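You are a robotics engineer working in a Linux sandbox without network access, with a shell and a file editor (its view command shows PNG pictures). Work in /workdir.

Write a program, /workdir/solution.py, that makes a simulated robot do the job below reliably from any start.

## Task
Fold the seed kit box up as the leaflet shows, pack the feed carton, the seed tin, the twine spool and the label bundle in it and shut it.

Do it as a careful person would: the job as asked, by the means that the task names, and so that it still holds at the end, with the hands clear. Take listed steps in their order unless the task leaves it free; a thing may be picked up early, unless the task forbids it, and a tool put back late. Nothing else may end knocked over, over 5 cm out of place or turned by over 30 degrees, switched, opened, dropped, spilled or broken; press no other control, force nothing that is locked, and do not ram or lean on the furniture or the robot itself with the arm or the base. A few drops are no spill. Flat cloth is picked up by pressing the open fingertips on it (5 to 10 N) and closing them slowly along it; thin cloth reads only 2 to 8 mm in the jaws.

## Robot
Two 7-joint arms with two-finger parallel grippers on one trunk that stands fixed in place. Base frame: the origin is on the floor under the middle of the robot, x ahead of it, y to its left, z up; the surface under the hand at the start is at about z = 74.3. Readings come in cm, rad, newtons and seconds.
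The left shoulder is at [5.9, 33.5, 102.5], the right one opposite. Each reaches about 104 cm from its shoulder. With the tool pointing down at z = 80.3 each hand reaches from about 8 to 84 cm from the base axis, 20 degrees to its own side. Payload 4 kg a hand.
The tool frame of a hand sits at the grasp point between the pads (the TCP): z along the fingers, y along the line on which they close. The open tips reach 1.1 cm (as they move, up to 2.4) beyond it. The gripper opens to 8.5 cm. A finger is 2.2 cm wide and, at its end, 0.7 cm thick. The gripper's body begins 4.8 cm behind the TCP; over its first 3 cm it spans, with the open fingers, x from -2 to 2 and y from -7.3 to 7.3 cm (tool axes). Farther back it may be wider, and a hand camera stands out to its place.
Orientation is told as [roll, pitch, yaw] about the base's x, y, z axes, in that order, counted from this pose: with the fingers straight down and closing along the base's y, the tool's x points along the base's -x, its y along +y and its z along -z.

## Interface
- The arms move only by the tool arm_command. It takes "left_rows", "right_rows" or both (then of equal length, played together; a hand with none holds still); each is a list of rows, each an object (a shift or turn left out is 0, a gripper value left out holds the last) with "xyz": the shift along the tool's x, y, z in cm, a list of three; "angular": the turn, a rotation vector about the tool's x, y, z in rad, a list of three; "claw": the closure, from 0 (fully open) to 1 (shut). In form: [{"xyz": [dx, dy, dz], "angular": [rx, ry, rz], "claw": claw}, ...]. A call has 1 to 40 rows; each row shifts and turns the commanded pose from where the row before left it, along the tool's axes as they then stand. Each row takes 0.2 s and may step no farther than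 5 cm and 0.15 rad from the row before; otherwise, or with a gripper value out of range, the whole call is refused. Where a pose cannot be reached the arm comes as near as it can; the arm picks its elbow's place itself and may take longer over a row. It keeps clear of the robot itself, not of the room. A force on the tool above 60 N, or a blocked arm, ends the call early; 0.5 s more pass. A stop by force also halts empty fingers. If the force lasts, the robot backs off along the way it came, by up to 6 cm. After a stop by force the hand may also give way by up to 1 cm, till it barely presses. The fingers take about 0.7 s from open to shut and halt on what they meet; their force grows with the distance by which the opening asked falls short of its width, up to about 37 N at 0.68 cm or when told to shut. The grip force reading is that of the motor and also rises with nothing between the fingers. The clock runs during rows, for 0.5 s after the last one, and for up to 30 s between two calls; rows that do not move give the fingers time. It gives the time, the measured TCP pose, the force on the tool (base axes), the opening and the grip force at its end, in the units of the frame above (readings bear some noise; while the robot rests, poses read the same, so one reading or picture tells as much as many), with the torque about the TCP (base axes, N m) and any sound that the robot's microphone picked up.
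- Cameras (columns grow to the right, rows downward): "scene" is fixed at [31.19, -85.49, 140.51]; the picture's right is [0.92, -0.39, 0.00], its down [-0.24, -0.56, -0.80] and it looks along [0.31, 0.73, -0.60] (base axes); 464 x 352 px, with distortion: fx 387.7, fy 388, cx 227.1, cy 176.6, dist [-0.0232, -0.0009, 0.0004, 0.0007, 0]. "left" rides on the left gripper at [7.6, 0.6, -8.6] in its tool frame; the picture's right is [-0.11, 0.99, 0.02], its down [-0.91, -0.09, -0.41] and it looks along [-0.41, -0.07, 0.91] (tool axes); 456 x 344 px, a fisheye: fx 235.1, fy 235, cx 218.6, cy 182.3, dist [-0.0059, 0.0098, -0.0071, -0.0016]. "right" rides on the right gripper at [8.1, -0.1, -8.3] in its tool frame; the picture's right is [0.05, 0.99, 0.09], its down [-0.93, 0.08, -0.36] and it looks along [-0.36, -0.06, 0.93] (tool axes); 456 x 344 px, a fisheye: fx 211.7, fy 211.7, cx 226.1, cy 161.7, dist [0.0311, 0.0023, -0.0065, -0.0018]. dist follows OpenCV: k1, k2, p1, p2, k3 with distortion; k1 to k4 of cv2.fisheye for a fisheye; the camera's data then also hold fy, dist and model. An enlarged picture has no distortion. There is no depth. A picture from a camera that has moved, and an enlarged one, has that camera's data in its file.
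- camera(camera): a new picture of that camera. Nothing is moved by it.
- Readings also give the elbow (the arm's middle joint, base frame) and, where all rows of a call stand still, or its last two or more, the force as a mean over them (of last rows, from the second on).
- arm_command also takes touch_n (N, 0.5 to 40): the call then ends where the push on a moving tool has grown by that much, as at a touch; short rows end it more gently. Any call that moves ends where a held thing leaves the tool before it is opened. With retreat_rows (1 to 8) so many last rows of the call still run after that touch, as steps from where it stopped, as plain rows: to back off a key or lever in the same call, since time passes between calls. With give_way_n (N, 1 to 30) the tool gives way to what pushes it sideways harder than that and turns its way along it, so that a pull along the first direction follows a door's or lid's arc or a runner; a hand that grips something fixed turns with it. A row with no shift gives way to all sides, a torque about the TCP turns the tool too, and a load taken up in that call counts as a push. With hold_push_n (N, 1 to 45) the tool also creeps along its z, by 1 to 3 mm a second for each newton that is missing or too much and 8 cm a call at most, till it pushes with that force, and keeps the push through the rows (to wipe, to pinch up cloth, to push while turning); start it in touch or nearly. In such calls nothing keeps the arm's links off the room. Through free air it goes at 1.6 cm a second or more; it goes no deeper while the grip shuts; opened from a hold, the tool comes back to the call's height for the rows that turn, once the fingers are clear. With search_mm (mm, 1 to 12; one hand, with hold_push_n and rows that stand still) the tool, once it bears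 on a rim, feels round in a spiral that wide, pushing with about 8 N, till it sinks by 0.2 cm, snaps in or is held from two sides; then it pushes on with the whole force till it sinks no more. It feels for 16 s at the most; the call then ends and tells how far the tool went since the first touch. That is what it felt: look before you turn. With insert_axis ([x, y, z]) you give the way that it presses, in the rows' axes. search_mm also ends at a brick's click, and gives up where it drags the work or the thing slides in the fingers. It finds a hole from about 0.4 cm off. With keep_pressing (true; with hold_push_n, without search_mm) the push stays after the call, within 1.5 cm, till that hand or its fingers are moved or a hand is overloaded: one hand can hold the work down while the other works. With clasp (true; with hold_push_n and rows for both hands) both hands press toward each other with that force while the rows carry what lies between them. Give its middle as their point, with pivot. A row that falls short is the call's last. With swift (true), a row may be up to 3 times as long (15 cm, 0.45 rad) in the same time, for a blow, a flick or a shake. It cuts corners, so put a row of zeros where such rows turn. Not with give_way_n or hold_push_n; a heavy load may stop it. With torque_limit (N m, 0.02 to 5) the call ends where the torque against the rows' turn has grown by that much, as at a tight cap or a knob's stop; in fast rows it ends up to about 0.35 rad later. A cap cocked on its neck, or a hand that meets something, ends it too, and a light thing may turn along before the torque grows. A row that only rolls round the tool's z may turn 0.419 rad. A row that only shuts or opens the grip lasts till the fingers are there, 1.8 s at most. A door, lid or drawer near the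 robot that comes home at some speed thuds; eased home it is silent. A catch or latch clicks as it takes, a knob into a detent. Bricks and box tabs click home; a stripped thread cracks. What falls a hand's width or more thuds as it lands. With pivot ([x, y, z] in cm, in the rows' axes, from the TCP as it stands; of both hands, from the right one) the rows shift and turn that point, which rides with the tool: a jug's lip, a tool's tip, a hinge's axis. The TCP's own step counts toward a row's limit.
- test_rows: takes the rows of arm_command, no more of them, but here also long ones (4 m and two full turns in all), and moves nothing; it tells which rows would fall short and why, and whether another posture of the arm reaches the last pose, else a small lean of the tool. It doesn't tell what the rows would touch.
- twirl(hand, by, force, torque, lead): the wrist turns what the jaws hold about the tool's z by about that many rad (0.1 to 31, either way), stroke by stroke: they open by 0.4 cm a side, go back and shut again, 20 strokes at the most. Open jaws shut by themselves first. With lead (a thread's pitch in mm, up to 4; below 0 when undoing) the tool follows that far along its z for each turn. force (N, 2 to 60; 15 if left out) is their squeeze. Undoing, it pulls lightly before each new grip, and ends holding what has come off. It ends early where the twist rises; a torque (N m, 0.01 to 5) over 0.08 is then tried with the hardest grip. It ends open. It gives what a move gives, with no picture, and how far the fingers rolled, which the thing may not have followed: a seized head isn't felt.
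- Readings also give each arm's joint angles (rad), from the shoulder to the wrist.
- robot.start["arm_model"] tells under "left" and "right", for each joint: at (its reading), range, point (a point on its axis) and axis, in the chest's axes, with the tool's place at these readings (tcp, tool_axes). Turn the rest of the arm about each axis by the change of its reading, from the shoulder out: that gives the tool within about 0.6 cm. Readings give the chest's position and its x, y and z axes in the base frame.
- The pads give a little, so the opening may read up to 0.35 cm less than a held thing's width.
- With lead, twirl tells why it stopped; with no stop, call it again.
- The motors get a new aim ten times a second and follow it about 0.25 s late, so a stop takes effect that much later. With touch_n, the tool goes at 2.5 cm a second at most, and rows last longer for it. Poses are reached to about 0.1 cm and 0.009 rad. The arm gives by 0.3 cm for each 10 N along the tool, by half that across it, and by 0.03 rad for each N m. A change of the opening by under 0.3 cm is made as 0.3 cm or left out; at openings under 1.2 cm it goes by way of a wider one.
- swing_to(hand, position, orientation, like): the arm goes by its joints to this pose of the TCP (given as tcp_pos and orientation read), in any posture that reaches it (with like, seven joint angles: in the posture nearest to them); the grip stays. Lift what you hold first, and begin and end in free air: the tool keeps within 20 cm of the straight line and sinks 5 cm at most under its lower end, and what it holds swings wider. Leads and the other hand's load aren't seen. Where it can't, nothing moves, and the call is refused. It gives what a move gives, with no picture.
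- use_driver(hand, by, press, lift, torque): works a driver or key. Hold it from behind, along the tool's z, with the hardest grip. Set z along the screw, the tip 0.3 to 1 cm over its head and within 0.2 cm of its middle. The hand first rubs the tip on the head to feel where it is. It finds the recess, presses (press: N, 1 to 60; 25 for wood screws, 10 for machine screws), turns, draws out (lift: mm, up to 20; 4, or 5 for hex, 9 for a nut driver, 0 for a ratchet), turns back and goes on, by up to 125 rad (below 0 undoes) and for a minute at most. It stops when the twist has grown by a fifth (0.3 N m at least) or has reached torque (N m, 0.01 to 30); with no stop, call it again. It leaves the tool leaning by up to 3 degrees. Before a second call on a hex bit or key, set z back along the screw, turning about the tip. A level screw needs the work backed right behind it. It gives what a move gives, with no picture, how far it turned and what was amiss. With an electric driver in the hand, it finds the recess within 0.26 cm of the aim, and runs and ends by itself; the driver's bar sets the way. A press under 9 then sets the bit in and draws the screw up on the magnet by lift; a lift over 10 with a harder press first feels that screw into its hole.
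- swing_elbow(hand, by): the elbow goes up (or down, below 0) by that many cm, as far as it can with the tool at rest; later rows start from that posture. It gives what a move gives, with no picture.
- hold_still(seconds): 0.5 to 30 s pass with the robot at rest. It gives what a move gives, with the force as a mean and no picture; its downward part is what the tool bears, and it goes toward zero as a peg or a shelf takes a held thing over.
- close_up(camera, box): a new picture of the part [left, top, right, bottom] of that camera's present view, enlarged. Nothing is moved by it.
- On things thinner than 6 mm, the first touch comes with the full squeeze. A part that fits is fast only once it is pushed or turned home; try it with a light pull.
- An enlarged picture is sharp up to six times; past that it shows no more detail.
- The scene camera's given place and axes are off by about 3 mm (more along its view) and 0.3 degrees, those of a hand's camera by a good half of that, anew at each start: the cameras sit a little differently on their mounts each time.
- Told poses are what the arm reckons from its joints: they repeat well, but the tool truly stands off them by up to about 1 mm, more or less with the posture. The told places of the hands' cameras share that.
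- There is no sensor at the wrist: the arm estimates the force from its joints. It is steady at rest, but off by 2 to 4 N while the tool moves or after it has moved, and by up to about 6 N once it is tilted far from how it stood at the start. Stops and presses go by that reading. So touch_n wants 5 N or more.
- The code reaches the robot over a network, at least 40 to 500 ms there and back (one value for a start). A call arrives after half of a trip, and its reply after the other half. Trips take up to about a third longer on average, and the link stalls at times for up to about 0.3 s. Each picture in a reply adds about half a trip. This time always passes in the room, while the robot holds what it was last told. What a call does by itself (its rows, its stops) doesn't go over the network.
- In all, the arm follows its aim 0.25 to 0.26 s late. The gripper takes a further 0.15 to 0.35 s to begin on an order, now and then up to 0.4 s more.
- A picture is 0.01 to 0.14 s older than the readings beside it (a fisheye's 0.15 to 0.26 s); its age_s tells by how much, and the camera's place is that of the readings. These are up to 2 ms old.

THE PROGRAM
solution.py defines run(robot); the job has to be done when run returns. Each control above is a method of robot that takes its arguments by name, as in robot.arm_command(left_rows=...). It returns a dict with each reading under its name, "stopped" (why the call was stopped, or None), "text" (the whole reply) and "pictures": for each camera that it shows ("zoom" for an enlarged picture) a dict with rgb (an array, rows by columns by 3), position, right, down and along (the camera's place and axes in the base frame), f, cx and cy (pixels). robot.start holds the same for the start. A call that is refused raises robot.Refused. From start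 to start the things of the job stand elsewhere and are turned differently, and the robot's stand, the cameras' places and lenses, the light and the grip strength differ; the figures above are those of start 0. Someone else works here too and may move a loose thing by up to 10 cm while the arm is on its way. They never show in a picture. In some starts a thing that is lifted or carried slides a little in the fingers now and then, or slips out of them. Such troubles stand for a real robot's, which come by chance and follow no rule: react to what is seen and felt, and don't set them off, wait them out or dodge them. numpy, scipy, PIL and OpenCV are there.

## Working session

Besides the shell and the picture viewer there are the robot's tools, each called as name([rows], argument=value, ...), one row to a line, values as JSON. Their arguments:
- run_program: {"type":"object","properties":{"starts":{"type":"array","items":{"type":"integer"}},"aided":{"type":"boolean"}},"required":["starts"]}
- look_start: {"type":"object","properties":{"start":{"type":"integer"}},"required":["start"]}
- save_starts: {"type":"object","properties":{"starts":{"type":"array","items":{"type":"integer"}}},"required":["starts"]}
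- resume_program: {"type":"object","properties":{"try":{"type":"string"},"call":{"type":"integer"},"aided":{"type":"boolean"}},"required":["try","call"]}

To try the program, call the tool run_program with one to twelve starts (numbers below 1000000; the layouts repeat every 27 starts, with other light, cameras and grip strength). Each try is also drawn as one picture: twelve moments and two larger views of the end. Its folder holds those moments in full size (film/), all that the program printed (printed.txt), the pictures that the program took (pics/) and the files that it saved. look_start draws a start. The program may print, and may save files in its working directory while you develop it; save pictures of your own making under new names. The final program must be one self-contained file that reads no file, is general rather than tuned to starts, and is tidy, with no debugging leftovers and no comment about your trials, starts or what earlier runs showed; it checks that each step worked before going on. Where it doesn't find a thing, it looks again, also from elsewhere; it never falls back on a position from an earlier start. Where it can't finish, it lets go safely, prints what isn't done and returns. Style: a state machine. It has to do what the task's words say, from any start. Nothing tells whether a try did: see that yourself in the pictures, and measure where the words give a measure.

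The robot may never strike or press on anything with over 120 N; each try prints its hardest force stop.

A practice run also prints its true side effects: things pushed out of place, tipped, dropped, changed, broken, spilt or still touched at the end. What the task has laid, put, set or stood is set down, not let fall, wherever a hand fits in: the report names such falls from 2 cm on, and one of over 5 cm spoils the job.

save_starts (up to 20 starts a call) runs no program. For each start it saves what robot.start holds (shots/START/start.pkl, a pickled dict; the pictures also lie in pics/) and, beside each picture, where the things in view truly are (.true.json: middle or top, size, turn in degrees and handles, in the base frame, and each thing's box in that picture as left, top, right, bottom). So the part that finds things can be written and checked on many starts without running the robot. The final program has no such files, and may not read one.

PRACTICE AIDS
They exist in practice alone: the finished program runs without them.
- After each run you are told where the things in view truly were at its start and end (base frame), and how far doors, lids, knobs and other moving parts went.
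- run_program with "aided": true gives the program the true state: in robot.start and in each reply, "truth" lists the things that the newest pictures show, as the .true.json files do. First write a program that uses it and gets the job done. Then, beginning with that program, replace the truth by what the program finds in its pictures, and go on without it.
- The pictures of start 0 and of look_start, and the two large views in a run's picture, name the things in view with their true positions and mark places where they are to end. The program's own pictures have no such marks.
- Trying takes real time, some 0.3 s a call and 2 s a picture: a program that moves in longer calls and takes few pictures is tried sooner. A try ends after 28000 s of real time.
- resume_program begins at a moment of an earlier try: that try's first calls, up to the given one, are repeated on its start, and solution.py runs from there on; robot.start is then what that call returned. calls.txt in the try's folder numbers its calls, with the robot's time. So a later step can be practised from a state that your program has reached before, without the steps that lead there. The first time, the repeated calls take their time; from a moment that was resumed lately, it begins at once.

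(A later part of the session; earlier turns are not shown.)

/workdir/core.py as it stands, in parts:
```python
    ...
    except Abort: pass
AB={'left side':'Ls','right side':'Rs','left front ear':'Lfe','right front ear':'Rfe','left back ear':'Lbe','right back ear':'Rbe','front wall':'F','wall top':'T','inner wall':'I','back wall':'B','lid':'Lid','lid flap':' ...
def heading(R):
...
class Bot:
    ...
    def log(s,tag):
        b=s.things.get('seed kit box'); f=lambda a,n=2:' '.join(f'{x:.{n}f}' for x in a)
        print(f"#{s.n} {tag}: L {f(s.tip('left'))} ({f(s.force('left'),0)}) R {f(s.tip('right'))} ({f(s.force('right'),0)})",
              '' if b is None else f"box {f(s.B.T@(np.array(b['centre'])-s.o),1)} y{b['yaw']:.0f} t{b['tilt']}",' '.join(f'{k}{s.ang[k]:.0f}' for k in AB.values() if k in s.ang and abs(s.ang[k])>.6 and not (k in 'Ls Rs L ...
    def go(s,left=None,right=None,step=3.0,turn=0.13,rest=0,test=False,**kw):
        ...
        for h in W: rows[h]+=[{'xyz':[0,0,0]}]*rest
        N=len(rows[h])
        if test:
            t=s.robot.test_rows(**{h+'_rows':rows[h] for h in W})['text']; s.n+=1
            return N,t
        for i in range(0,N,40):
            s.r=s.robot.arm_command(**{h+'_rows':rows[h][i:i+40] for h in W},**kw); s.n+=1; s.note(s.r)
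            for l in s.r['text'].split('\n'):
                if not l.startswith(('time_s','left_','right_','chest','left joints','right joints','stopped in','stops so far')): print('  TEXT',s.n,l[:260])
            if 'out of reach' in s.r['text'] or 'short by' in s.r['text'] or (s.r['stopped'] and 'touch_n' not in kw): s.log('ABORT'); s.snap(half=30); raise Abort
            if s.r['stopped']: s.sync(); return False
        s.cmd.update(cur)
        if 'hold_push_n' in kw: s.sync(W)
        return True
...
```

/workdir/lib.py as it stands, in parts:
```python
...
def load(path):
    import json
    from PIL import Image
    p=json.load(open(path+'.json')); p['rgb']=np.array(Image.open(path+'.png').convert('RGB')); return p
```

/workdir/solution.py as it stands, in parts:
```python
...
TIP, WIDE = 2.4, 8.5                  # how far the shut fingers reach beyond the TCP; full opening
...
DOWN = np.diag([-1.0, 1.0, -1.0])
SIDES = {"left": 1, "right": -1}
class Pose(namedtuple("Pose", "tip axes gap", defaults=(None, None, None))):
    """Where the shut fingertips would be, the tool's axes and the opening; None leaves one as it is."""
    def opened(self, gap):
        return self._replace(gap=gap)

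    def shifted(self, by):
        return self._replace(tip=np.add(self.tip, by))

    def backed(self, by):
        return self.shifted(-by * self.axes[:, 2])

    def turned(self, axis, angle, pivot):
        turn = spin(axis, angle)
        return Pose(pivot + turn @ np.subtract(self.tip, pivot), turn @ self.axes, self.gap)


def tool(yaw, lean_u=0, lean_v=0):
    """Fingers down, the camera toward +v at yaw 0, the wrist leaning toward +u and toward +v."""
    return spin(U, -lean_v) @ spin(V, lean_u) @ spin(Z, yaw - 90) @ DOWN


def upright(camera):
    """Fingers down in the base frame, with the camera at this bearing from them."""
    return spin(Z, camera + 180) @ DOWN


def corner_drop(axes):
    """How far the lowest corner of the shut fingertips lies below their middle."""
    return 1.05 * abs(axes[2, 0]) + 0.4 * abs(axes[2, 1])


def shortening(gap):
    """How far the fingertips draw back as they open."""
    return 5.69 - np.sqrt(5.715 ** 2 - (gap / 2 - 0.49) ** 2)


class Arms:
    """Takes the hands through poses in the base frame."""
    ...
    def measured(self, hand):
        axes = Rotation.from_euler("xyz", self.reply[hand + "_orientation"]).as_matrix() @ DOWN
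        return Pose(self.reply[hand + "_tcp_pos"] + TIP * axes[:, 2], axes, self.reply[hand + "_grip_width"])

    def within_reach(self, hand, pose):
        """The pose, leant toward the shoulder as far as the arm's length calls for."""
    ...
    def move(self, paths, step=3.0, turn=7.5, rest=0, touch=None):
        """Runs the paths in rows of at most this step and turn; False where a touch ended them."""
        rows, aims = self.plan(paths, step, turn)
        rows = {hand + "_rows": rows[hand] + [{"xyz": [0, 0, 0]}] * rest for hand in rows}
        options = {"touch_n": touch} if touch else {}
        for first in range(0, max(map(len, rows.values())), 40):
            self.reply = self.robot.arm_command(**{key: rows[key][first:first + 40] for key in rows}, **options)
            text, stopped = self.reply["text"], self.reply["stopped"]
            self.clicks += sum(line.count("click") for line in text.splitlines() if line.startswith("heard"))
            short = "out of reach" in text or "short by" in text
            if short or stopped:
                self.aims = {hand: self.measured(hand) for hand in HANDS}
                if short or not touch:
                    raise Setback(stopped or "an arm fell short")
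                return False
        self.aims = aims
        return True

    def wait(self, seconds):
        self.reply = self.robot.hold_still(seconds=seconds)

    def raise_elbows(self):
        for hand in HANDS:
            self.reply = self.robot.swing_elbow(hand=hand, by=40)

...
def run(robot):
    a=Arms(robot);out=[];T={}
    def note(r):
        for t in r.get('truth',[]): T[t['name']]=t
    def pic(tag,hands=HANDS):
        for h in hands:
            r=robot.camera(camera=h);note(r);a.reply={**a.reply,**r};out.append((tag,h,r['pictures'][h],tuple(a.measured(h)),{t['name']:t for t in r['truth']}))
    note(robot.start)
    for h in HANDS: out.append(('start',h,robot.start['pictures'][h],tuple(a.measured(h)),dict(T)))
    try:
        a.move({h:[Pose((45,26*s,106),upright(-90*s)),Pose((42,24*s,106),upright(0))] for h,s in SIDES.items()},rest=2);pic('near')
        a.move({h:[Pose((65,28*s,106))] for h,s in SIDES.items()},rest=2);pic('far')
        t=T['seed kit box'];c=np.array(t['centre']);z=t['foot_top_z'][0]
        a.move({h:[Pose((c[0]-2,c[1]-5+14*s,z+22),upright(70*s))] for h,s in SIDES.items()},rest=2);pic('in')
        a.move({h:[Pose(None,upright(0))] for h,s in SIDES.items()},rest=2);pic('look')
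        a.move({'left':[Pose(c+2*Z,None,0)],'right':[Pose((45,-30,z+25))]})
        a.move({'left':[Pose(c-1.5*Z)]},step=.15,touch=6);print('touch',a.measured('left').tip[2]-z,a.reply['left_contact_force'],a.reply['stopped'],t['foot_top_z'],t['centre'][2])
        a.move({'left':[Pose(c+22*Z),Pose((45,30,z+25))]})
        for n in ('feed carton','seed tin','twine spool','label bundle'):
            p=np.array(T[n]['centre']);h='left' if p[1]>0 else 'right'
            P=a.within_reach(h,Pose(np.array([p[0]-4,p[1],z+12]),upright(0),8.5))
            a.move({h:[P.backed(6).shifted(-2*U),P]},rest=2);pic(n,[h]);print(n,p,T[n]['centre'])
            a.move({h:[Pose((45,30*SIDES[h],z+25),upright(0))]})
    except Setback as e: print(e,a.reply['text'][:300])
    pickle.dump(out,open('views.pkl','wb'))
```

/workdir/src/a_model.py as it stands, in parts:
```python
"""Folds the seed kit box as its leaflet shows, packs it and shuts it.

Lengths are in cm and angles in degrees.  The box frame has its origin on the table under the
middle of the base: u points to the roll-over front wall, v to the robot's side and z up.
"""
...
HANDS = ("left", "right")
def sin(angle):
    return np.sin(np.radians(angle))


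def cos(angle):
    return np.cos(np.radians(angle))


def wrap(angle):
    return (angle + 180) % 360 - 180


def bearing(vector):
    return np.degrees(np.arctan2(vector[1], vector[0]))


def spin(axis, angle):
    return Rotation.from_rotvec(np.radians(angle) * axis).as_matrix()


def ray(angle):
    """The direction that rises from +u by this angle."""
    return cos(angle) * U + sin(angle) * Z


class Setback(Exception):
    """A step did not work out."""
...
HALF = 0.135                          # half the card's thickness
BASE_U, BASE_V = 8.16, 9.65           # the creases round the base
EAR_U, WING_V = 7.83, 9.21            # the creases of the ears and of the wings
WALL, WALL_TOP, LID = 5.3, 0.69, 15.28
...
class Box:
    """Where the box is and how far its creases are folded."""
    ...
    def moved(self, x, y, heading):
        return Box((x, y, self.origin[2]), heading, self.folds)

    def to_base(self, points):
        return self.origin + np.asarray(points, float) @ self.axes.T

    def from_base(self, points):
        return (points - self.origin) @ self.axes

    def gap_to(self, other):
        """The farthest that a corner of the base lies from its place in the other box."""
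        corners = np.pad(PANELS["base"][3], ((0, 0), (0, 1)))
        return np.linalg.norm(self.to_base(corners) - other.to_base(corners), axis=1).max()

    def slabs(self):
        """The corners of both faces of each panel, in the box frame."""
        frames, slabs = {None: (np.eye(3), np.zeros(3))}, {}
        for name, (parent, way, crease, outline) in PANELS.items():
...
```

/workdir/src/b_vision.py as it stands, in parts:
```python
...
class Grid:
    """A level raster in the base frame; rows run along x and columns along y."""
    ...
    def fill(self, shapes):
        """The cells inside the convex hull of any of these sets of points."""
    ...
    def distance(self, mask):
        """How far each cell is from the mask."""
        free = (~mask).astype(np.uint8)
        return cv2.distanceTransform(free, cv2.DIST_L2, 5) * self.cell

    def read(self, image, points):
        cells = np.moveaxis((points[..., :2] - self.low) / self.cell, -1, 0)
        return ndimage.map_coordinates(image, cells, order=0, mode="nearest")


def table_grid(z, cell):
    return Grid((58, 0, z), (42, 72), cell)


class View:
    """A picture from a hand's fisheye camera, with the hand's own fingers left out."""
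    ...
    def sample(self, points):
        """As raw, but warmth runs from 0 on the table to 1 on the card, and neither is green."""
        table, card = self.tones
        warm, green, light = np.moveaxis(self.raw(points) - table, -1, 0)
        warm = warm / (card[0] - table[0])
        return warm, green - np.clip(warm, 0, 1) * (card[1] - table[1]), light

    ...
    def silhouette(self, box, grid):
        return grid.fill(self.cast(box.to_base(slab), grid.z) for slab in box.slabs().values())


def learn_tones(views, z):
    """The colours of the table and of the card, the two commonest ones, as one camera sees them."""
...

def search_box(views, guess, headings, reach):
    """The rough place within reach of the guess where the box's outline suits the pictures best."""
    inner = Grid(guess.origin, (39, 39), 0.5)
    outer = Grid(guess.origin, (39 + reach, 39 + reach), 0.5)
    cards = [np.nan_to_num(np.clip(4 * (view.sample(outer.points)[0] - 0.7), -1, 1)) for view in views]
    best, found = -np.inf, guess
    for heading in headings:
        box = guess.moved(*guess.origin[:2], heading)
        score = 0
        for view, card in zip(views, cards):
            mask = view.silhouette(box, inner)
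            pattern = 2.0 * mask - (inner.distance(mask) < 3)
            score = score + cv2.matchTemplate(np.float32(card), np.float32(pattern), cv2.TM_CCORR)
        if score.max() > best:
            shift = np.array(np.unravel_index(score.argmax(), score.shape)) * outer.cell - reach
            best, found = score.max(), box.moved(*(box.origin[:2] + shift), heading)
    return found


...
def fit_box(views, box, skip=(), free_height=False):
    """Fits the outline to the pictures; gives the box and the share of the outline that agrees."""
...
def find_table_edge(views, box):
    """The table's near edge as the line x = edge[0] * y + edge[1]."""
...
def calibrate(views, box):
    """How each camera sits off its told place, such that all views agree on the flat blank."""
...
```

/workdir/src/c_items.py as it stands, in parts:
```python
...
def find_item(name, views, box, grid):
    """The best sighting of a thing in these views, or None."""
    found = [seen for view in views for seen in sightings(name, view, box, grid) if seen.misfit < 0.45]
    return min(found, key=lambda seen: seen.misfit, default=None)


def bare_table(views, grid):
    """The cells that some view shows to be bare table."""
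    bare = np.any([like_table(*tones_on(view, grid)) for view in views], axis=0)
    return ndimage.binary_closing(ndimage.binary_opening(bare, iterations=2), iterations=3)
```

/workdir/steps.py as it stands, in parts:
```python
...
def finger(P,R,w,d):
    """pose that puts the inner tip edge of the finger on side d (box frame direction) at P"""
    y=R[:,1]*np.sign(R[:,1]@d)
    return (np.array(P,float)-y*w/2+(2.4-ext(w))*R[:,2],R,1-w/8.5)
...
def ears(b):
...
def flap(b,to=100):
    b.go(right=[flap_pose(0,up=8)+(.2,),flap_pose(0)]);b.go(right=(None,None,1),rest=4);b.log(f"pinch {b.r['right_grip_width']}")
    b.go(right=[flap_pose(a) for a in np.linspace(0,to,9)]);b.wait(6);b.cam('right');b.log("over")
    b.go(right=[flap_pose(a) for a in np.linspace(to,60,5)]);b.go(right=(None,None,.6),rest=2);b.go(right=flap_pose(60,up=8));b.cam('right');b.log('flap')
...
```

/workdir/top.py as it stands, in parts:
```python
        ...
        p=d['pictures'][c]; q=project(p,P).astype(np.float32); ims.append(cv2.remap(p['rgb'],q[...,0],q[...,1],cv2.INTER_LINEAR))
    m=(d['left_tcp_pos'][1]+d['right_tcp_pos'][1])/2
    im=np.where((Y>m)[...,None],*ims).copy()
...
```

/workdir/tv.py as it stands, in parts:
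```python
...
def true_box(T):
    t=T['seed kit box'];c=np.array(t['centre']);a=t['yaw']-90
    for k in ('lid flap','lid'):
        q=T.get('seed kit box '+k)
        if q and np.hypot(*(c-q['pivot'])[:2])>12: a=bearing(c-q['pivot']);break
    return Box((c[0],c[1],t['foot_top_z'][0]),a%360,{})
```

```bash
cd /workdir && python3 - <<'EOF'
p='src/a_model.py';s=open(p).read()
s=s.replace('''    def from_base(self, points):
        return (points - self.origin) @ self.axes
''','''    def from_base(self, points):
        return (points - self.origin) @ self.axes

    def place(self, pose):
        """A pose of the box frame in the base frame."""
        return pose._replace(tip=None if pose.tip is None else self.to_base(pose.tip),
                             axes=None if pose.axes is None else self.axes @ pose.axes * (1, self.mirror, 1))

    def folded(self, changes):
        return Box(self.origin, self.heading, {**self.folds, **changes})
''')
open(p,'w').write(s)
p='src/b_vision.py';s=open(p).read()
s=s.replace('''def search_box(views''','''def card_evidence(view, grid):
    """1 where the view shows card, -1 where it shows something else and 0 where it shows nothing."""
    return np.nan_to_num(np.clip(4 * (view.sample(grid.points)[0] - 0.7), -1, 1))


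def likeliest(views, boxes):
    """The one of these boxes whose outline holds the most card and the least else."""
    grid = Grid(boxes[0].origin, (45, 45), 0.2)
    cards = [card_evidence(view, grid) for view in views]
    return max(boxes, key=lambda box: sum(card[view.silhouette(box, grid)].sum()
                                          for view, card in zip(views, cards)))


def search_box(views''')
s=s.replace("cards = [np.nan_to_num(np.clip(4 * (view.sample(outer.points)[0] - 0.7), -1, 1)) for view in views]","cards = [card_evidence(view, outer) for view in views]")
open(p,'w').write(s)
EOF
cat > src/e_poses.py <<'EOF'

# ---------------------------------------------------------------------------- poses in the box frame

FAR, NEAR = -1, 1
ON_FRONT_WALL = Pose((7.82, 0, 2.6), tool(180))
REAR_CREASE, FRONT_CREASE = -BASE_U * U, (BASE_U + HALF) * U


def resting(u, v, z, axes):
    """Shut fingertips with their lowest corner at the level z."""
    return Pose((u, v, z + corner_drop(axes)), axes, 0)


def by_edge(point, axes, way):
    """Shut fingertips with their narrow edge that faces this way at the point."""
    return Pose(point - 1.05 * axes[:, 0] * np.sign(axes[:, 0] @ way), axes, 0)


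def by_finger(point, axes, gap, way):
    """Open jaws with the tip of the finger that lies this way at the point."""
    return Pose(point - gap / 2 * axes[:, 1] * np.sign(axes[:, 1] @ way), axes, gap).backed(-shortening(gap))


def facing(wrist, jaws, camera):
    """The tool's axes from the way to the wrist, the jaws' line and roughly the camera's side."""
    x = np.cross(wrist, jaws)
    x *= np.sign(x @ camera) / np.linalg.norm(x)
    return np.column_stack([x, np.cross(x, wrist), -wrist])


def biting(edge, axes, gap):
    """Slanted jaws astride a raised edge, which lies nearer to the lower finger."""
    lower = -axes[:, 1] * np.sign(axes[2, 1])
    inward = np.cross(lower, U) * np.sign(lower[1])
    return Pose(edge + 1.7 * inward - 1.1 * lower, axes, gap)


def on_side(side, angle, u, lean, yaw, grip, lift=0.4):
    """Pinching a side wall that stands at this angle, grip cm from its crease."""
    return Pose((u, side * (BASE_V + grip * cos(angle)), lift + grip * sin(angle)),
                tool(yaw, lean, side * (90 - angle)))


def on_ear(end, side, angle, side_angle, grip):
    """Pinching an ear from above; end is 1 at the front and -1 at the back."""
    crease = np.array([end * EAR_U, side * BASE_V, 0.2])
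    pose = Pose(crease + (end * grip, 0, 2.7), tool(180 + 90 * end * side))
    return pose.turned(Z, -end * side * angle, crease).turned(U, side * (side_angle - 90), crease)


def inner_wall_point(front, top, inner, along):
    """A point on the outer face of the inner wall while the three front creases have these angles."""
    total = front + top + inner
    return (BASE_U * U + HALF * Z + WALL * ray(front) + WALL_TOP * ray(front + top)
            + along * ray(total) + HALF * ray(total - 90))


def rolling_path():
    """How a fingertip raises the front wall and rolls the inner wall over the ears."""
    path = [by_edge((u, 0, z), tool(270, 28), -U) for u, z in ((16.2, 4.6), (14.2, 6.7), (12.4, 8), (10.3, 8.9))]
    for *folds, along in ((86, 6, 6, 3.4), (91, 16, 12, 4.0), (91, 30, 12, 4.5)):
        outward = ray(sum(folds) - 90)
        path.append(Pose(inner_wall_point(*folds, along) + 1.05 * abs(sin(sum(folds) - 140)) * outward,
                         tool(270, 40)))
    for folds in ((91, 48, 12), (86, 55, 12), (86, 70, 12), (86, 80, 16), (88, 82, 30), (89, 84, 45), (90, 84, 62)):
        pose = by_edge(inner_wall_point(*folds, 3.7), tool(270, np.interp(sum(folds), (150, 240), (40, 5))), U)
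        path.append(pose.turned(U, np.interp(sum(folds), (150, 220), (0, 15)), pose.tip))
    return [pose.shifted(-3 * V) for pose in path]


def lid_point(back, lid, along):
    return REAR_CREASE + HALF * Z + WALL * ray(180 - back) + along * ray(180 - back - lid)


def on_lid(back, lid, along, lean, clear=0):
    """Shut fingertips against the outside of the lid, or this far clear of it."""
    axes, outward = tool(90, -lean), ray(270 - back - lid)
    return Pose(lid_point(back, lid, along) + (HALF + clear + 1.05 * abs(outward @ axes[:, 0])) * outward, axes, 0)


def on_wing(side, angle, back):
    """Pinching a wing from the lid's free end."""
    along, out = ray(180 - back), side * cos(angle) * V + sin(angle) * ray(90 - back)
    return Pose(lid_point(back, 0, 11.8) + side * WING_V * V + 3.4 * out,
                facing(cos(60) * out + sin(60) * along, np.cross(along, out), -side * out))


def on_flap(angle, back):
    """Pinching the flap of the open lid."""
    out = ray(180 - back - angle)
    return Pose(lid_point(back, 0, LID) + 2 * V + 2.4 * out,
                facing(cos(35) * out + sin(35) * V, np.cross(V, out), -V))


def astride_flap(lid, flap, clear=0):
    """Half-open jaws over the lid's front corner, one fingertip against the flap."""
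    point = lid_point(89, lid, LID) + 2.7 * ray(91 - lid - flap) + (HALF + clear) * ray(181 - lid - flap)
    return by_finger(point, tool(180, 25), 4.8, U)

EOF
cat > src/f_job.py <<'EOF'

# ---------------------------------------------------------------------------- the job

SPRINGY = {(name, side) for name in ("side", "front ear", "back ear", "wing") for side in (FAR, NEAR)}
LID_REST = 37                         # the back wall's angle under the weight of the open lid


class Job:
    """What is known of the table, and the moves that the states share."""

    def __init__(self, robot):
        self.robot, self.arms = robot, Arms(robot)
        self.mounts, self.tones = dict.fromkeys(HANDS, np.zeros(6)), dict.fromkeys(HANDS)
        self.box = self.edge = self.table = self.bare = None
        self.views, self.items = [], {}

    def go(self, front=None, back=None, **options):
        """Moves the hands at the box's front and back through poses in the box frame."""
        paths = zip(HANDS[::self.box.mirror], (front, back))
        return self.arms.move({hand: [self.box.place(pose) for pose in path] for hand, path in paths if path},
                              **options)

    def hand(self, role):
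        return HANDS[::self.box.mirror][role == "back"]

    def view(self, hand, reply=None):
        picture = (reply or self.robot.camera(camera=hand))["pictures"][hand]
        return View(hand, picture, self.arms.measured(hand), self.mounts[hand], self.tones[hand])

    def overview(self, stands):
        """Pictures of both cameras from high above the table."""
        views = []
        for x, y in stands:
            self.arms.move({hand: [Pose((x, y * side, 106), upright(0), WIDE)] for hand, side in SIDES.items()},
                           rest=2)
            views += [self.view(hand) for hand in HANDS]
        return views

    def look(self):
        """Finds the box anew from above."""
        self.go([Pose((10, 0, 22), tool(180), WIDE), Pose((9, 0, 22), tool(90))],
                [Pose((-22, 0, 24), tool(180), WIDE), Pose(None, tool(270))], rest=2)
        self.views = [self.view(hand) for hand in HANDS]
        self.go([Pose(None, tool(180))], [Pose(None, tool(180))])
        self.arms.raise_elbows()
        folds = self.box.folds
        skip = {"back", "lid", "flap", ("wing", FAR), ("wing", NEAR)} if "back" in folds else set()
        skip |= {name for name in SPRINGY if name[0] != "wing" and ("side", name[1]) in folds and "front" not in folds}
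        box, agreement = fit_box(self.views, self.box, skip)
        if agreement < 0.6:
            rough = search_box(self.views, self.box, self.box.heading + np.arange(-40, 41, 4), 14)
            box, agreement = max((box, agreement), fit_box(self.views, rough, skip), key=lambda fit: fit[1])
        self.agreement = agreement
        if agreement < 0.35:
            raise Setback("the box does not look as it should")
        self.box = box

    def confirm(self, changes):
        """Looks whether these creases have taken their folds."""
        before = self.box.folds
        self.box = self.box.folded(changes)
        self.look()
        for name in changes:
            undone = self.box.folded({name: before.get(name, 0)})
            if likeliest(self.views, [self.box, undone]) is undone:
                raise Setback(f"the fold of {name} has not held")

    def pinch(self, role, rest=4, thickness=(0.15, 0.7)):
        self.go(**{role: [Pose(gap=0)]}, rest=rest)
        self.check_grip(role, thickness)

    def check_grip(self, role, thickness=(0.15, 0.7)):
        if not thickness[0] < self.arms.measured(self.hand(role)).gap < thickness[1]:
            raise Setback("the fingers do not hold the card")

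    def crease(self, role, poses, seconds):
        """Bends a pinched panel well past its place and holds it there, since card springs back."""
        self.go(**{role: poses}, step=1)
        self.arms.wait(seconds)
        self.check_grip(role)

    def release(self, role, pose, gap=3):
        self.go(**{role: [Pose(gap=gap)]}, rest=3)
        self.go(**{role: [pose.backed(8)]})

    def carry(self, role, pose, box):
        """Slides the box to a new place by the wall that is pinched."""
        self.box = box
        self.go(**{role: [pose]}, step=0.8, turn=2.5)

    def at_edge(self):
        """The place where the blank's near side juts out over the table's edge."""
        y = 3 * self.box.mirror
        edge = np.polyval(self.edge, y)
        return self.box.moved(min(edge + np.interp(edge, (28, 33), (8.5, 7.5)), 49.5), y,
                              90 * self.box.mirror - np.degrees(np.arctan(self.edge[0])))

    def at_work(self):
        y = 3 * self.box.mirror
        edge = np.polyval(self.edge, (y - BASE_U, y + BASE_U)).max()
        return self.box.moved(max(49, edge + 10.3), y, 90 * self.box.mirror)

    # ------------------------------------------------------------------------ handling the things

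    def find_items(self, views, names):
        self.table = table_grid(self.box.origin[2], 0.4)
        self.bare = bare_table(views, self.table)
        for name in names:
            grid = table_grid(self.table.z + KINDS[name].height, 0.2)
            self.items[name] = find_item(name, views, self.box, grid)

    def search_items(self, names):
        """Looks all over the table for these things, if need be also from other places."""
        for stands in (((65, 28), (44, 26)), ((62, 46), (40, 46)), ((60, 14), (38, 14))):
            self.find_items(self.overview(stands), names)
            names = [name for name in names if self.items[name] is None]
            if not names:
                return
        raise Setback(f"the {names[0]} is nowhere to be seen")

    def clearance(self, name):
        """For each cell of the table, how far it is from anything but this thing and the flat card."""
        cells = self.table.points[..., :2]
        gaps = {other: np.linalg.norm(cells - seen.middle[:2], axis=2) - KINDS[other].radius
                for other, seen in self.items.items() if seen}
        card = self.table.fill(self.box.to_base(slab) for slab in self.box.slabs().values())
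        free = self.bare | (self.table.distance(card) < 1.5) | (gaps.pop(name) < 2)
        return np.min([self.table.distance(~free), *gaps.values()], axis=0)

    def hover(self, name):
        """Brings a hand over the thing and looks at it closely; gives that hand."""
        for _ in range(4):
            if self.items.get(name) is None:
                self.search_items([name])
            middle = self.items[name].middle
            hand, other = HANDS[::1 if middle[1] > 0 else -1]
            above = self.arms.within_reach(hand, Pose(middle + (-6, 0, 10), upright(0), WIDE))
            self.arms.move({hand: [above.backed(10), above],
                            other: [Pose((44, 32 * SIDES[other], self.table.z + 24), upright(0))]}, rest=2)
            seen = self.items[name] = find_item(name, [self.view(hand)], self.box, Grid(middle, (16, 16), 0.08))
            if seen and np.linalg.norm(seen.middle - middle) < 2:
                return hand
        raise Setback(f"the {name} is not where it was seen")

    def pick(self, name):
        """Takes a thing by its sides; gives the hand."""
        hand = self.hover(name)
        seen, kind = self.items[name], KINDS[name]
        gap, across = min(seen.width + 2, WIDE), seen.across
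        if kind.length == kind.width:
            room = self.clearance(name)
            across = max(sorted(range(0, 180, 15), key=lambda way: abs(way - 90)), key=lambda way: min(
                4, *self.table.read(room, seen.middle + np.outer((-5, 5), spin(Z, way) @ U))))
        arm = bearing(seen.middle - self.arms.shoulders[hand])
        axes = upright(arm + wrap(2 * (across + 90 - arm)) / 2)
        grasp = self.arms.within_reach(hand, Pose(seen.middle - (kind.height - 0.5) * Z, axes, gap))
        grasp = grasp.shifted((gap / 2 * abs(grasp.axes[2, 1]) - shortening(seen.width)) * Z)
        self.arms.move({hand: [grasp.backed(10), grasp.backed(3)]})
        if not self.arms.move({hand: [grasp]}, step=0.5, touch=8):
            raise Setback(f"a finger came down on something by the {name}")
        self.arms.move({hand: [Pose(gap=seen.width - 0.55)]}, rest=4)
        return hand

    def transfer(self, name, goal, jaws=None, height=3.0):
        """Carries a thing at this height and sets it down on the goal, with the jaws along a bearing."""
        hand = self.pick(name)
        grasp, width = self.arms.aims[hand], self.arms.measured(hand).gap
        turn = 0 if jaws is None else wrap(2 * (jaws - bearing(grasp.axes[:, 1]))) / 2
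        arm = bearing(goal - self.arms.shoulders[hand])
        camera = bearing(grasp.axes[:, 0])
        if abs(wrap(camera + turn - arm)) > 125:
            turn -= 180 * np.sign(wrap(camera + turn - arm))
        foot = self.items[name].middle - KINDS[name].height * Z
        down = grasp.turned(Z, turn, foot).shifted(goal - foot)
        halfway = grasp.turned(Z, turn / 2, foot).shifted((goal - foot) / 2)
        self.arms.move({hand: [grasp.backed(height), halfway.shifted(height * Z), down.shifted(height * Z),
                               down.shifted(1.5 * Z)]}, step=1.5, turn=6)
        self.arms.move({hand: [down.shifted(-0.1 * Z)]}, step=0.3, touch=6)
        self.arms.move({hand: [Pose(gap=width + 1)]}, rest=3)
        self.arms.move({hand: [down.backed(8), Pose(down.tip + 21 * Z, upright(0))]}, step=2)
        self.items[name] = self.items[name]._replace(middle=goal + KINDS[name].height * Z)

    # ------------------------------------------------------------------------ the states

    def survey(self):
        """Finds the blank, the table's height and edge and the things, and calibrates the cameras."""
        views = [self.view(hand, self.robot.start) for hand in HANDS]
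        self.arms.move({hand: [Pose((45, 26 * side, 106), upright(-90 * side))] for hand, side in SIDES.items()})
        views += self.overview(((42, 24), (65, 28)))
        for hand in HANDS:
            self.tones[hand] = learn_tones([view for view in views if view.hand == hand], 74)
        for view in views:
            view.tones = self.tones[view.hand]
        rough = search_box(views[2:], Box((54, 0, 74), 90, {}), range(0, 360, 4), 22)
        self.box, agreement = fit_box(views, rough, free_height=True)
        if agreement < 0.35:
            raise Setback("no flat blank is to be seen")
        x, y, z = self.box.origin
        self.arms.move({"left": [Pose((x, y, z + 2), upright(0), 0)], "right": [Pose((45, -30, z + 25))]})
        if self.arms.move({"left": [Pose((x, y, z - 1.5))]}, step=0.15, touch=6):
            raise Setback("the table is not where it seemed")
        self.box.origin[2] = self.arms.measured("left").tip[2] - 2 * HALF
        self.arms.move({hand: [Pose((x - 2, y - 5 * self.box.mirror + 14 * side, z + 22), upright(0), WIDE)]
                        for hand, side in SIDES.items()}, rest=2)
        views += [self.view(hand) for hand in HANDS]
        self.mounts = calibrate(views, self.box)
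        self.box = fit_box(views[-2:], self.box)[0]
        self.edge = find_table_edge(views[2:6], self.box)
        self.find_items(views[2:6], KINDS)
        missing = [name for name in KINDS if self.items[name] is None]
        if missing:
            self.search_items(missing)

    def make_room(self):
        """Puts aside the things that the blank would run into."""
        stops = [(*box.origin[:2], self.box.heading + wrap(box.heading - self.box.heading))
                 for box in (self.box, self.at_edge(), self.at_work())]
        places = np.vstack([np.linspace(*stops[:2], 12), np.linspace(*stops[1:], 6)])
        slabs = self.box.slabs().values()
        lane = self.table.distance(self.table.fill(self.box.moved(*place).to_base(slab)
                                                   for place in places for slab in slabs))
        for name, kind in KINDS.items():
            middle = self.items[name].middle
            if self.table.read(lane, middle[None])[0] > kind.radius + 2:
                continue
            cells = self.table.points
            stretch = np.hypot(cells[..., 0] - 6, np.abs(cells[..., 1]) - 33)
            room = np.min([lane - 3.5, self.clearance(name) - 4, 70 - stretch, stretch - 22], axis=0)
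            merit = 12 * np.minimum(room, kind.radius) - np.linalg.norm(cells - middle, axis=2)
            self.transfer(name, cells.reshape(-1, 3)[merit.argmax()])

    def slide_to_edge(self):
        """Draws the blank to the table's edge with a fingertip in each notch behind the back ears."""
        swapped = self.box.mirror * wrap(self.box.heading) > 97
        hands = dict(zip(HANDS[::self.box.mirror], (FAR, NEAR) if swapped else (NEAR, FAR)))

        def poses(hand, *points):
            side, path = hands[hand], []
            for u, v, z in points:
                pose = self.box.place(Pose((u, side * v, z), tool(180 + 20 * side), 0))
                pose = self.arms.within_reach(hand, pose)
                path.append(pose.shifted(corner_drop(pose.axes) * Z))
            return path

        def both(near, far, **options):
            return self.arms.move({hand: poses(hand, *(near if side == NEAR else far))
                                   for hand, side in hands.items()}, **options)

        notch = [(-14.95, 12.65, -0.2)], [(-14.8, 12.3, -0.2)]
        both(*[[(-15.6, 13.6, 14), (-15.6, 13.6, 0.7)]] * 2, step=2)
        both(*[[(-15.6, 13.6, -0.2)]] * 2, step=0.4)
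        both(*notch, step=0.4)
        self.box = self.at_edge()
        both(*notch, step=0.8, turn=2.3)
        both([(-15.4, 13.6, 0), (-15.4, 13.6, 1.5), (-14, 5, 1.5), (-14, 5, 0)], notch[1], step=1.5)
        both([(-14, 5, 0), (-14, 5, 8), (0, 8, 20)], [(-15.4, 13.6, 0), (-15.4, 13.6, 8), (0, 15, 20)], step=1.5)
        self.look()
        if self.box.gap_to(self.at_edge()) > 3:
            raise Setback("the blank has not come along")

    def fold_far_side(self):
        """Tips the blank over the table's edge, bites the raised far side and folds it up."""
        tilt = 14
        brink = (self.box.origin[0] - np.polyval(self.edge, self.box.origin[1]))
        bite = biting(np.array([0, brink + 0.3 - (brink + 15) * cos(tilt), (brink + 15) * sin(tilt)]),
                      tool(90, 30, -31), WIDE)
        presser = resting(-3, 14.2, 2 * HALF, tool(180, -12))
        self.go([Pose((10, -10, 14), bite.axes, WIDE), bite.shifted(3 * Z), bite],
                [presser.shifted((-5, 0, 12)), presser.shifted(3 * Z), presser.shifted(0.4 * Z)])
        self.go(back=[presser.shifted(-((13.2 - brink) * sin(tilt) + 0.15) * Z)], step=0.3)
        self.go([Pose(gap=1.5)], rest=3)
        self.go(back=[presser.shifted(5 * Z), Pose((-20, 0, 14), tool(180))])
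        self.pinch("front")

        def wall(angle):
            return on_side(FAR, angle, 0, 30, 90, 3.3)

        self.go([wall(angle) for angle in (60, 75, 90)], step=1)
        self.carry("front", wall(90), self.at_work())
        self.crease("front", [wall(angle) for angle in np.linspace(100, 147, 5)], 11)
        self.go([wall(angle) for angle in np.linspace(135, 86, 5)], step=1)
        self.release("front", wall(86))
        self.confirm({("side", FAR): 86})

    def fold_near_side(self):
        """Raises the blank's front by the far wall, bites the near side and folds it up."""
        holder = on_side(FAR, 88, 2, 25, 90, 3.0, 0.2)
        bite = biting(np.array([4, 14.97, 0]), tool(270, -15, 35), 6).turned(V, -15, REAR_CREASE)

        def wall(angle):
            return on_side(NEAR, angle, 4, -15, 270, 2.8)

        self.go([holder.backed(8).opened(4.2), holder], [Pose((-12, 12, 16), tool(225), 6)])
        self.pinch("front")
        self.go([holder.shifted(0.2 * Z).turned(V, -15, REAR_CREASE)], turn=3.5)
        self.go(back=[bite.shifted((-2, -1, 8)), bite.shifted(2.5 * Z), bite], step=1.5)
        self.go(back=[Pose(gap=2.8)], rest=3)
        self.go([holder], [wall(55)], step=0.5, turn=3)
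        self.pinch("back")
        self.release("front", holder)
        self.go([Pose((22, -5, 16), tool(180))])
        self.crease("back", [wall(angle) for angle in np.linspace(66, 135, 7)], 9)
        self.go(back=[wall(angle) for angle in np.linspace(124, 80, 5)], step=1)
        self.release("back", wall(80))
        self.confirm({("side", NEAR): 80})

    def fold_ears(self, name, end, bend, rest, grip):
        """Turns in the two ears at one end while the other hand pins the base."""
        worker, helper = ("front", "back")[::end]
        pin = resting(-6 * end, 0, 2 * HALF, tool(180, -35 * end))
        self.go(**{helper: [pin.shifted(8 * Z), pin.shifted(0.4 * Z)]}, step=2)
        self.go(**{helper: [pin.shifted(-0.5 * Z)]}, step=0.4)
        for side in (FAR, NEAR):
            def ear(angle):
                return on_ear(end, side, angle, 84, grip)

            self.go(**{worker: [ear(0).backed(7).opened(4.2), ear(0)]})
            self.pinch(worker)
            self.crease(worker, [ear(angle) for angle in np.linspace(0, bend, 12)], 7)
            self.go(**{worker: [ear(angle) for angle in np.linspace(bend, rest + 3, 6)]})
            self.release(worker, ear(rest + 2), 2.5)
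        self.go(**{helper: [pin.shifted((end, 0, 8))], worker: [Pose((14 * end, 0, 16), tool(180))]})
        self.confirm({(name, FAR): rest, (name, NEAR): rest})

    def fold_front_ears(self):
        self.fold_ears("front ear", 1, 140, 82, 3.7)

    def fold_back_ears(self):
        self.fold_ears("back ear", -1, 152, 90, 4.3)

    def roll_front_wall(self):
        """Raises the front wall, rolls the inner wall over the ears and squeezes the two together."""
        def wall(angle, lift=0.15):
            return on_side(NEAR, angle, -2, -22, 90, 2.8, lift)

        self.go([Pose((24, 0, 12), tool(270, 28), 0), Pose((24, 0, 6)), Pose((22, 0, 4))],
                [Pose((-8, 10, 14), wall(80).axes, 4.2), wall(80).backed(7), wall(80)])
        self.pinch("back")
        self.go(back=[wall(90), wall(90, 0.4).turned(V, -14, REAR_CREASE)], turn=3.5)
        self.go([by_edge((17.8, -3, 2), tool(270, 28), -U)], step=1.5)
        self.go(back=[wall(90, -0.4)], turn=3)
        self.go(rolling_path(), step=0.5, turn=3.5)
        self.release("back", wall(88), 2.5)
        self.go(back=[Pose((-8, 20, 13), tool(90, -10, 30)), Pose((-6, 22, 13), tool(180, 0, 35), 5),
                      Pose((6.3, 12.5, 13.2)), Pose((6.3, 4.8, 2.2))], step=1.5)
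        self.go(back=[Pose((7.6, 4.8, 2.2), None, 0)], step=0.3, rest=14)
        self.go([Pose((3, -4, 9)), Pose((22, -4, 14))], step=1.5)
        self.check_grip("back", (0.7, 1.3))
        self.release("back", Pose((7.6, 4.8, 2.2), tool(180, 0, 35)), 2.5)
        self.go(back=[Pose((-14, 5, 18), tool(180))])
        self.box = self.box.folded({"top": 90, "inner": 90, ("side", FAR): 88.6, ("side", NEAR): 88.6,
                                    ("front ear", FAR): 90, ("front ear", NEAR): 90})
        self.confirm({"front": 90})

    def latch_front_wall(self):
        """Presses on the wall's top until both tabs have clicked into their slots."""
        for v in (0, 5, -5):
            if self.arms.clicks < 2:
                self.go([Pose((7.3, v, 9), tool(270), 0), Pose((7.3, v, 6))])
                self.go([Pose((7.3, v, 4.2))], step=0.3, rest=3)
                self.go([Pose((7.3, v, 9))])
        if self.arms.clicks < 2:
            raise Setback("the tabs have not clicked home")
        self.look()

    def hold_front_wall(self):
        self.go([ON_FRONT_WALL.backed(7).opened(3.4), ON_FRONT_WALL])
        self.pinch("front", thickness=(0.7, 1.3))

    def raise_back_wall(self):
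        """Tips the box forward, puts a finger under the lid and folds the back wall up by it."""
        def tipped(pose, angle):
            return pose.turned(V, angle, FRONT_CREASE)

        self.go(back=[Pose((-42, 0, 20), tool(90, -40), 0)])
        self.hold_front_wall()
        self.go([tipped(ON_FRONT_WALL, angle) for angle in (13, 26, 40)])
        self.go(back=[tipped(on_lid(0, 0, 22, 110, 7), 40), tipped(on_lid(0, 0, 13, 112, 2.5), 40)])
        self.go([tipped(ON_FRONT_WALL, angle) for angle in (30, 20, 10, 0)],
                [tipped(on_lid(54 - 1.35 * angle, 0, 13, 70 + angle), angle) for angle in (30, 20, 10, 0)], step=1.5)
        self.go(back=[on_lid(66, 0, 13, 60), on_lid(78, 3, 13, 50), on_lid(90, 6, 13, 40)], step=1.5)
        self.arms.wait(8)
        self.go(back=[on_lid(70, 0, 13, 55), on_lid(54, 0, 13, 60), on_lid(36, 0, 13, 60, 1), on_lid(36, 0, 25, 55, 2),
                      Pose((-36, 0, 26), tool(135, -20))], step=1.5)
        self.release("front", ON_FRONT_WALL)
        self.confirm({"back": LID_REST})

    def fold_wings(self):
        """Creases each wing, with the box turned so that the arm reaches round it."""
        self.hold_front_wall()
        for side, x, heading in ((FAR, 48, 74), (NEAR, 51, 105)):
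            self.carry("front", ON_FRONT_WALL, self.box.moved(x, 3 * self.box.mirror, heading * self.box.mirror))
            start = on_wing(side, 0, LID_REST)
            self.go(back=[start.backed(9).shifted(7 * Z).opened(6.8), start.backed(7), start])
            self.pinch("back")
            self.crease("back", [on_wing(side, angle, np.interp(angle, (0, 90), (LID_REST, 52)))
                                 for angle in np.linspace(0, 152, 12)], 9)
            self.go(back=[on_wing(side, *angles) for angles in np.linspace((152, 52), (92, 42), 6)])
            self.release("back", on_wing(side, 90, 42), 2.5)
        self.go(back=[Pose((-30, 0, 28), tool(225, -20))])
        self.release("front", ON_FRONT_WALL)
        self.confirm({("wing", FAR): 89, ("wing", NEAR): 89})

    def fold_flap(self):
        self.hold_front_wall()
        start = on_flap(0, LID_REST)
        self.go(back=[start.backed(8).shifted(5 * Z).opened(6.8), start.backed(8), start])
        self.pinch("back")
        self.crease("back", [on_flap(angle, LID_REST) for angle in np.linspace(0, 100, 9)], 6)
        self.go(back=[on_flap(angle, LID_REST) for angle in np.linspace(100, 60, 5)])
        self.release("back", on_flap(60, LID_REST))
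        self.carry("front", ON_FRONT_WALL, self.at_work())
        self.release("front", ON_FRONT_WALL)
        self.confirm({"flap": 58})

    def pack(self):
        for name, kind in KINDS.items():
            behind = self.box.from_base(self.items[name].middle)[0] < -5
            self.transfer(name, self.box.to_base((*kind.place, 2 * HALF)), bearing(self.box.axes @ kind.jaws),
                          19 if behind else 7.5)
        self.look()

    def shut(self):
        """Brings the lid over, tucks the flap in behind the front wall and pushes the lid home."""
        pin = Pose((7.7, 0, 5.2), tool(180, 50), 0)
        self.go([pin.shifted(9 * Z), pin.shifted(3 * Z), pin.shifted(1.2 * Z)],
                [Pose((-36, 0, 24), tool(90, -45), 0), on_lid(36, 0, 19, 58, 3), on_lid(36, 0, 13, 58, 1.5)])
        self.go([pin], step=0.4)
        self.go(back=[on_lid(55, 0, 13, 58), on_lid(75, 3, 13, 55), on_lid(90, 8, 12, 45), on_lid(90, 30, 10, 35)],
                step=1.2)
        self.go(back=[on_lid(90, 42, 8.5, 30), on_lid(90, 52, 7.5, 27), on_lid(90, 61, 7, 25)], step=0.6)
        self.go([Pose((9, 0, 6.8)), Pose((13, 0, 8)), Pose((12, 0, 16)), Pose((7, 0, 16), tool(180, 25), 4.8),
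                 astride_flap(60, 58, 1.5), astride_flap(61, 64)], step=1.5)
        self.go(back=[on_lid(90, 61, 4, 25, 1), Pose((-11, 0, 7.5)),
                      *(by_edge((u, 0, 4), tool(90, -25), U) for u in (-9.6, -8.1))], step=1.2)
        self.go([astride_flap(61, flap) for flap in (70, 80, 90, 106)], step=0.5)
        self.go([astride_flap(lid, 106) for lid in (68, 77)], step=0.6)
        self.go([by_finger((2.9, 0, z), tool(180, lean), 4.8, -U) for z, lean in ((6.8, 12), (5.65, -3))],
                step=0.4, turn=3.5, rest=3)
        self.arms.wait(8)
        self.go([Pose((5, 0, 12))], [Pose((-12, 0, 4)), Pose((-16, 0, 14))], step=1.5)
        self.box = self.box.folded({"back": 90, "flap": 90})
        self.confirm({"lid": 90})


STATES = ["survey", "make_room", "slide_to_edge", "fold_far_side", "fold_near_side", "fold_front_ears",
          "fold_back_ears", "roll_front_wall", "latch_front_wall", "raise_back_wall", "fold_wings", "fold_flap",
          "pack", "shut"]
EOF
cat > hook.py <<'EOF'

# ======== practice hook
import pickle, base64, traceback, inspect as _insp
np.set_printoptions(precision=2,suppress=True,linewidth=200)
AB={'left side':'Ls','right side':'Rs','left front ear':'Lfe','right front ear':'Rfe','left back ear':'Lbe','right back ear':'Rbe','front wall':'F','wall top':'T','inner wall':'I','back wall':'B','lid':'Lid','lid flap':'Flap','left lid wing':'Lw','right lid wing':'Rw'}
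class Spy:
    def __init__(s,robot):
        s.r=robot;s.Refused=robot.Refused;s.start=robot.start;s.n=N0;s.T={};s.ang={};s.detail=open('detail.txt','w');s.note(robot.start);s.job=None
    def note(s,r):
        for t in r.get('truth',[]):
            s.T[t['name']]=t
            if 'now' in t: s.ang[AB[t['name'][13:]]]=t['now']
    def angles(s): return ' '.join(f'{k}{s.ang[k]:.0f}' for k in AB.values() if abs(s.ang.get(k,0))>.6)
    def err(s):
        t=s.T.get('seed kit box');b=s.job.box
        if not t or b is None: return ''
        return f"err {b.from_base(np.array(t['centre']))[:2]} {wrap(4*(t['yaw']-b.heading))/4:.1f} t{t['tilt']}"
    def __getattr__(s,k):
        def call(**kw):
            s.n+=1;r=getattr(s.r,k)(**kw);s.note(r)
            extra=[l[:230] for l in r['text'].split('\n') if not l.startswith(('time_s','left_','right_','chest','left joints','right joints','stops so far')) and k=='arm_command' and 'as much as was asked' not in l]
            fr=[f for f in _insp.stack(0) if f.function in STATES]
            where=f'{fr[0].function}:{fr[0].lineno}' if fr else ''
            if extra: print('  TEXT',s.n,where,*extra)
            b=s.job.box
            if b is not None and 'left_tcp_pos' in r:
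                o=[]
                for h in HANDS:
                    R=Rotation.from_euler('xyz',r[h+'_orientation']).as_matrix()@DOWN
                    o.append(f"{h[0]} {b.from_base(r[h+'_tcp_pos']+TIP*R[:,2]).round(1)} F{(r[h+'_contact_force']@b.axes).round().astype(int)} w{r[h+'_grip_width']} g{r[h+'_grasp_force']:.0f}")
                print(s.n,k[:4],where,*o,s.err(),s.angles(),'STOP' if r.get('stopped') else '',file=s.detail,flush=True)
            return r
        return call
def install(robot):
    spy=Spy(robot);saved=[];states={}
    init=Job.__init__
    def __init__(j,r):
        init(j,r);spy.job=j
        if STATE:
            d=pickle.loads(base64.b64decode(STATE));j.mounts,j.tones,j.edge,j.arms.clicks=d['mounts'],d['tones'],d['edge'],d['clicks']
            j.box=Box(*d['box']);j.items={k:v and Sighting(*v) for k,v in d['items'].items()};j.table=table_grid(j.box.origin[2],.4)
            j.bare=np.unpackbits(d['bare'])[:j.table.points[...,0].size].reshape(j.table.points.shape[:2])>0
    Job.__init__=__init__
    view=Job.view
    def v(j,hand,*a):
        w=view(j,hand,*a);b=j.box
        saved.append((spy.n,hand,w.picture,tuple(w.pose),dict(spy.T),j.mounts[hand],j.tones[hand],b and (b.origin.copy(),b.heading,dict(b.folds))));return w
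    Job.view=v
    def wrapstate(name,f):
        def g(j,*a):
            if j.bare is not None:
                states[spy.n]=dict(name=name,mounts=j.mounts,tones=j.tones,edge=j.edge,clicks=j.arms.clicks,box=(j.box.origin.copy(),j.box.heading,dict(j.box.folds)),items={k:v and tuple(v) for k,v in j.items.items()},bare=np.packbits(j.bare))
            n=spy.n
            if name==UNTIL: raise KeyboardInterrupt
            try: return f(j,*a)
            except Setback as e: print('  SETBACK',spy.n,e); raise
            finally: print(f"{n}-{spy.n} {name}",*a,spy.err(),f"q{getattr(j,'agreement',0):.2f}",spy.angles())
        return g
    for name in STATES: setattr(Job,name,wrapstate(name,getattr(Job,name)))
    def finish():
        pickle.dump(saved,open('views.pkl','wb'));pickle.dump(states,open('states.pkl','wb'))
        j=spy.job
        if j.box: print('box',j.box.origin,j.box.heading,'edge',j.edge,*[f"{n[:6]} {j.box.from_base(np.array(spy.T[n]['centre'])).round(1)}" for n in KINDS if n in spy.T])
    return spy,finish
def run(robot):
    spy,finish=install(robot)
    try:
        j=Job(spy)
        for name in STATES[STATES.index(FIRST):]: getattr(j,name)()
    except (Setback,KeyboardInterrupt): pass
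    except Exception: print(traceback.format_exc()[-900:])
    finish()
EOF
cat > build.py <<'EOF'
# usage: build.py [final] | [until=STATE] [RUN CALL]
import sys,glob,pickle,base64
src=''.join(open(f).read() for f in sorted(glob.glob('src/*.py')))
a=[x for x in sys.argv[1:] if '=' not in x];kw=dict(x.split('=') for x in sys.argv[1:] if '=' in x)
if a!=['final']:
    st,first,n0='','survey',0
    if a:
        d=pickle.load(open(f'runs/{a[0]}/states.pkl','rb'))[int(a[1])];st=base64.b64encode(pickle.dumps(d)).decode();first=d['name'];n0=int(a[1])
    src+=f"\nSTATE={st!r};FIRST={kw.get('first',first)!r};N0={n0};UNTIL={kw.get('until')!r}\n"+open('hook.py').read()
open('solution.py','w').write(src);compile(src,'s','exec')
EOF
python3 build.py
```

```text
(no output)
```

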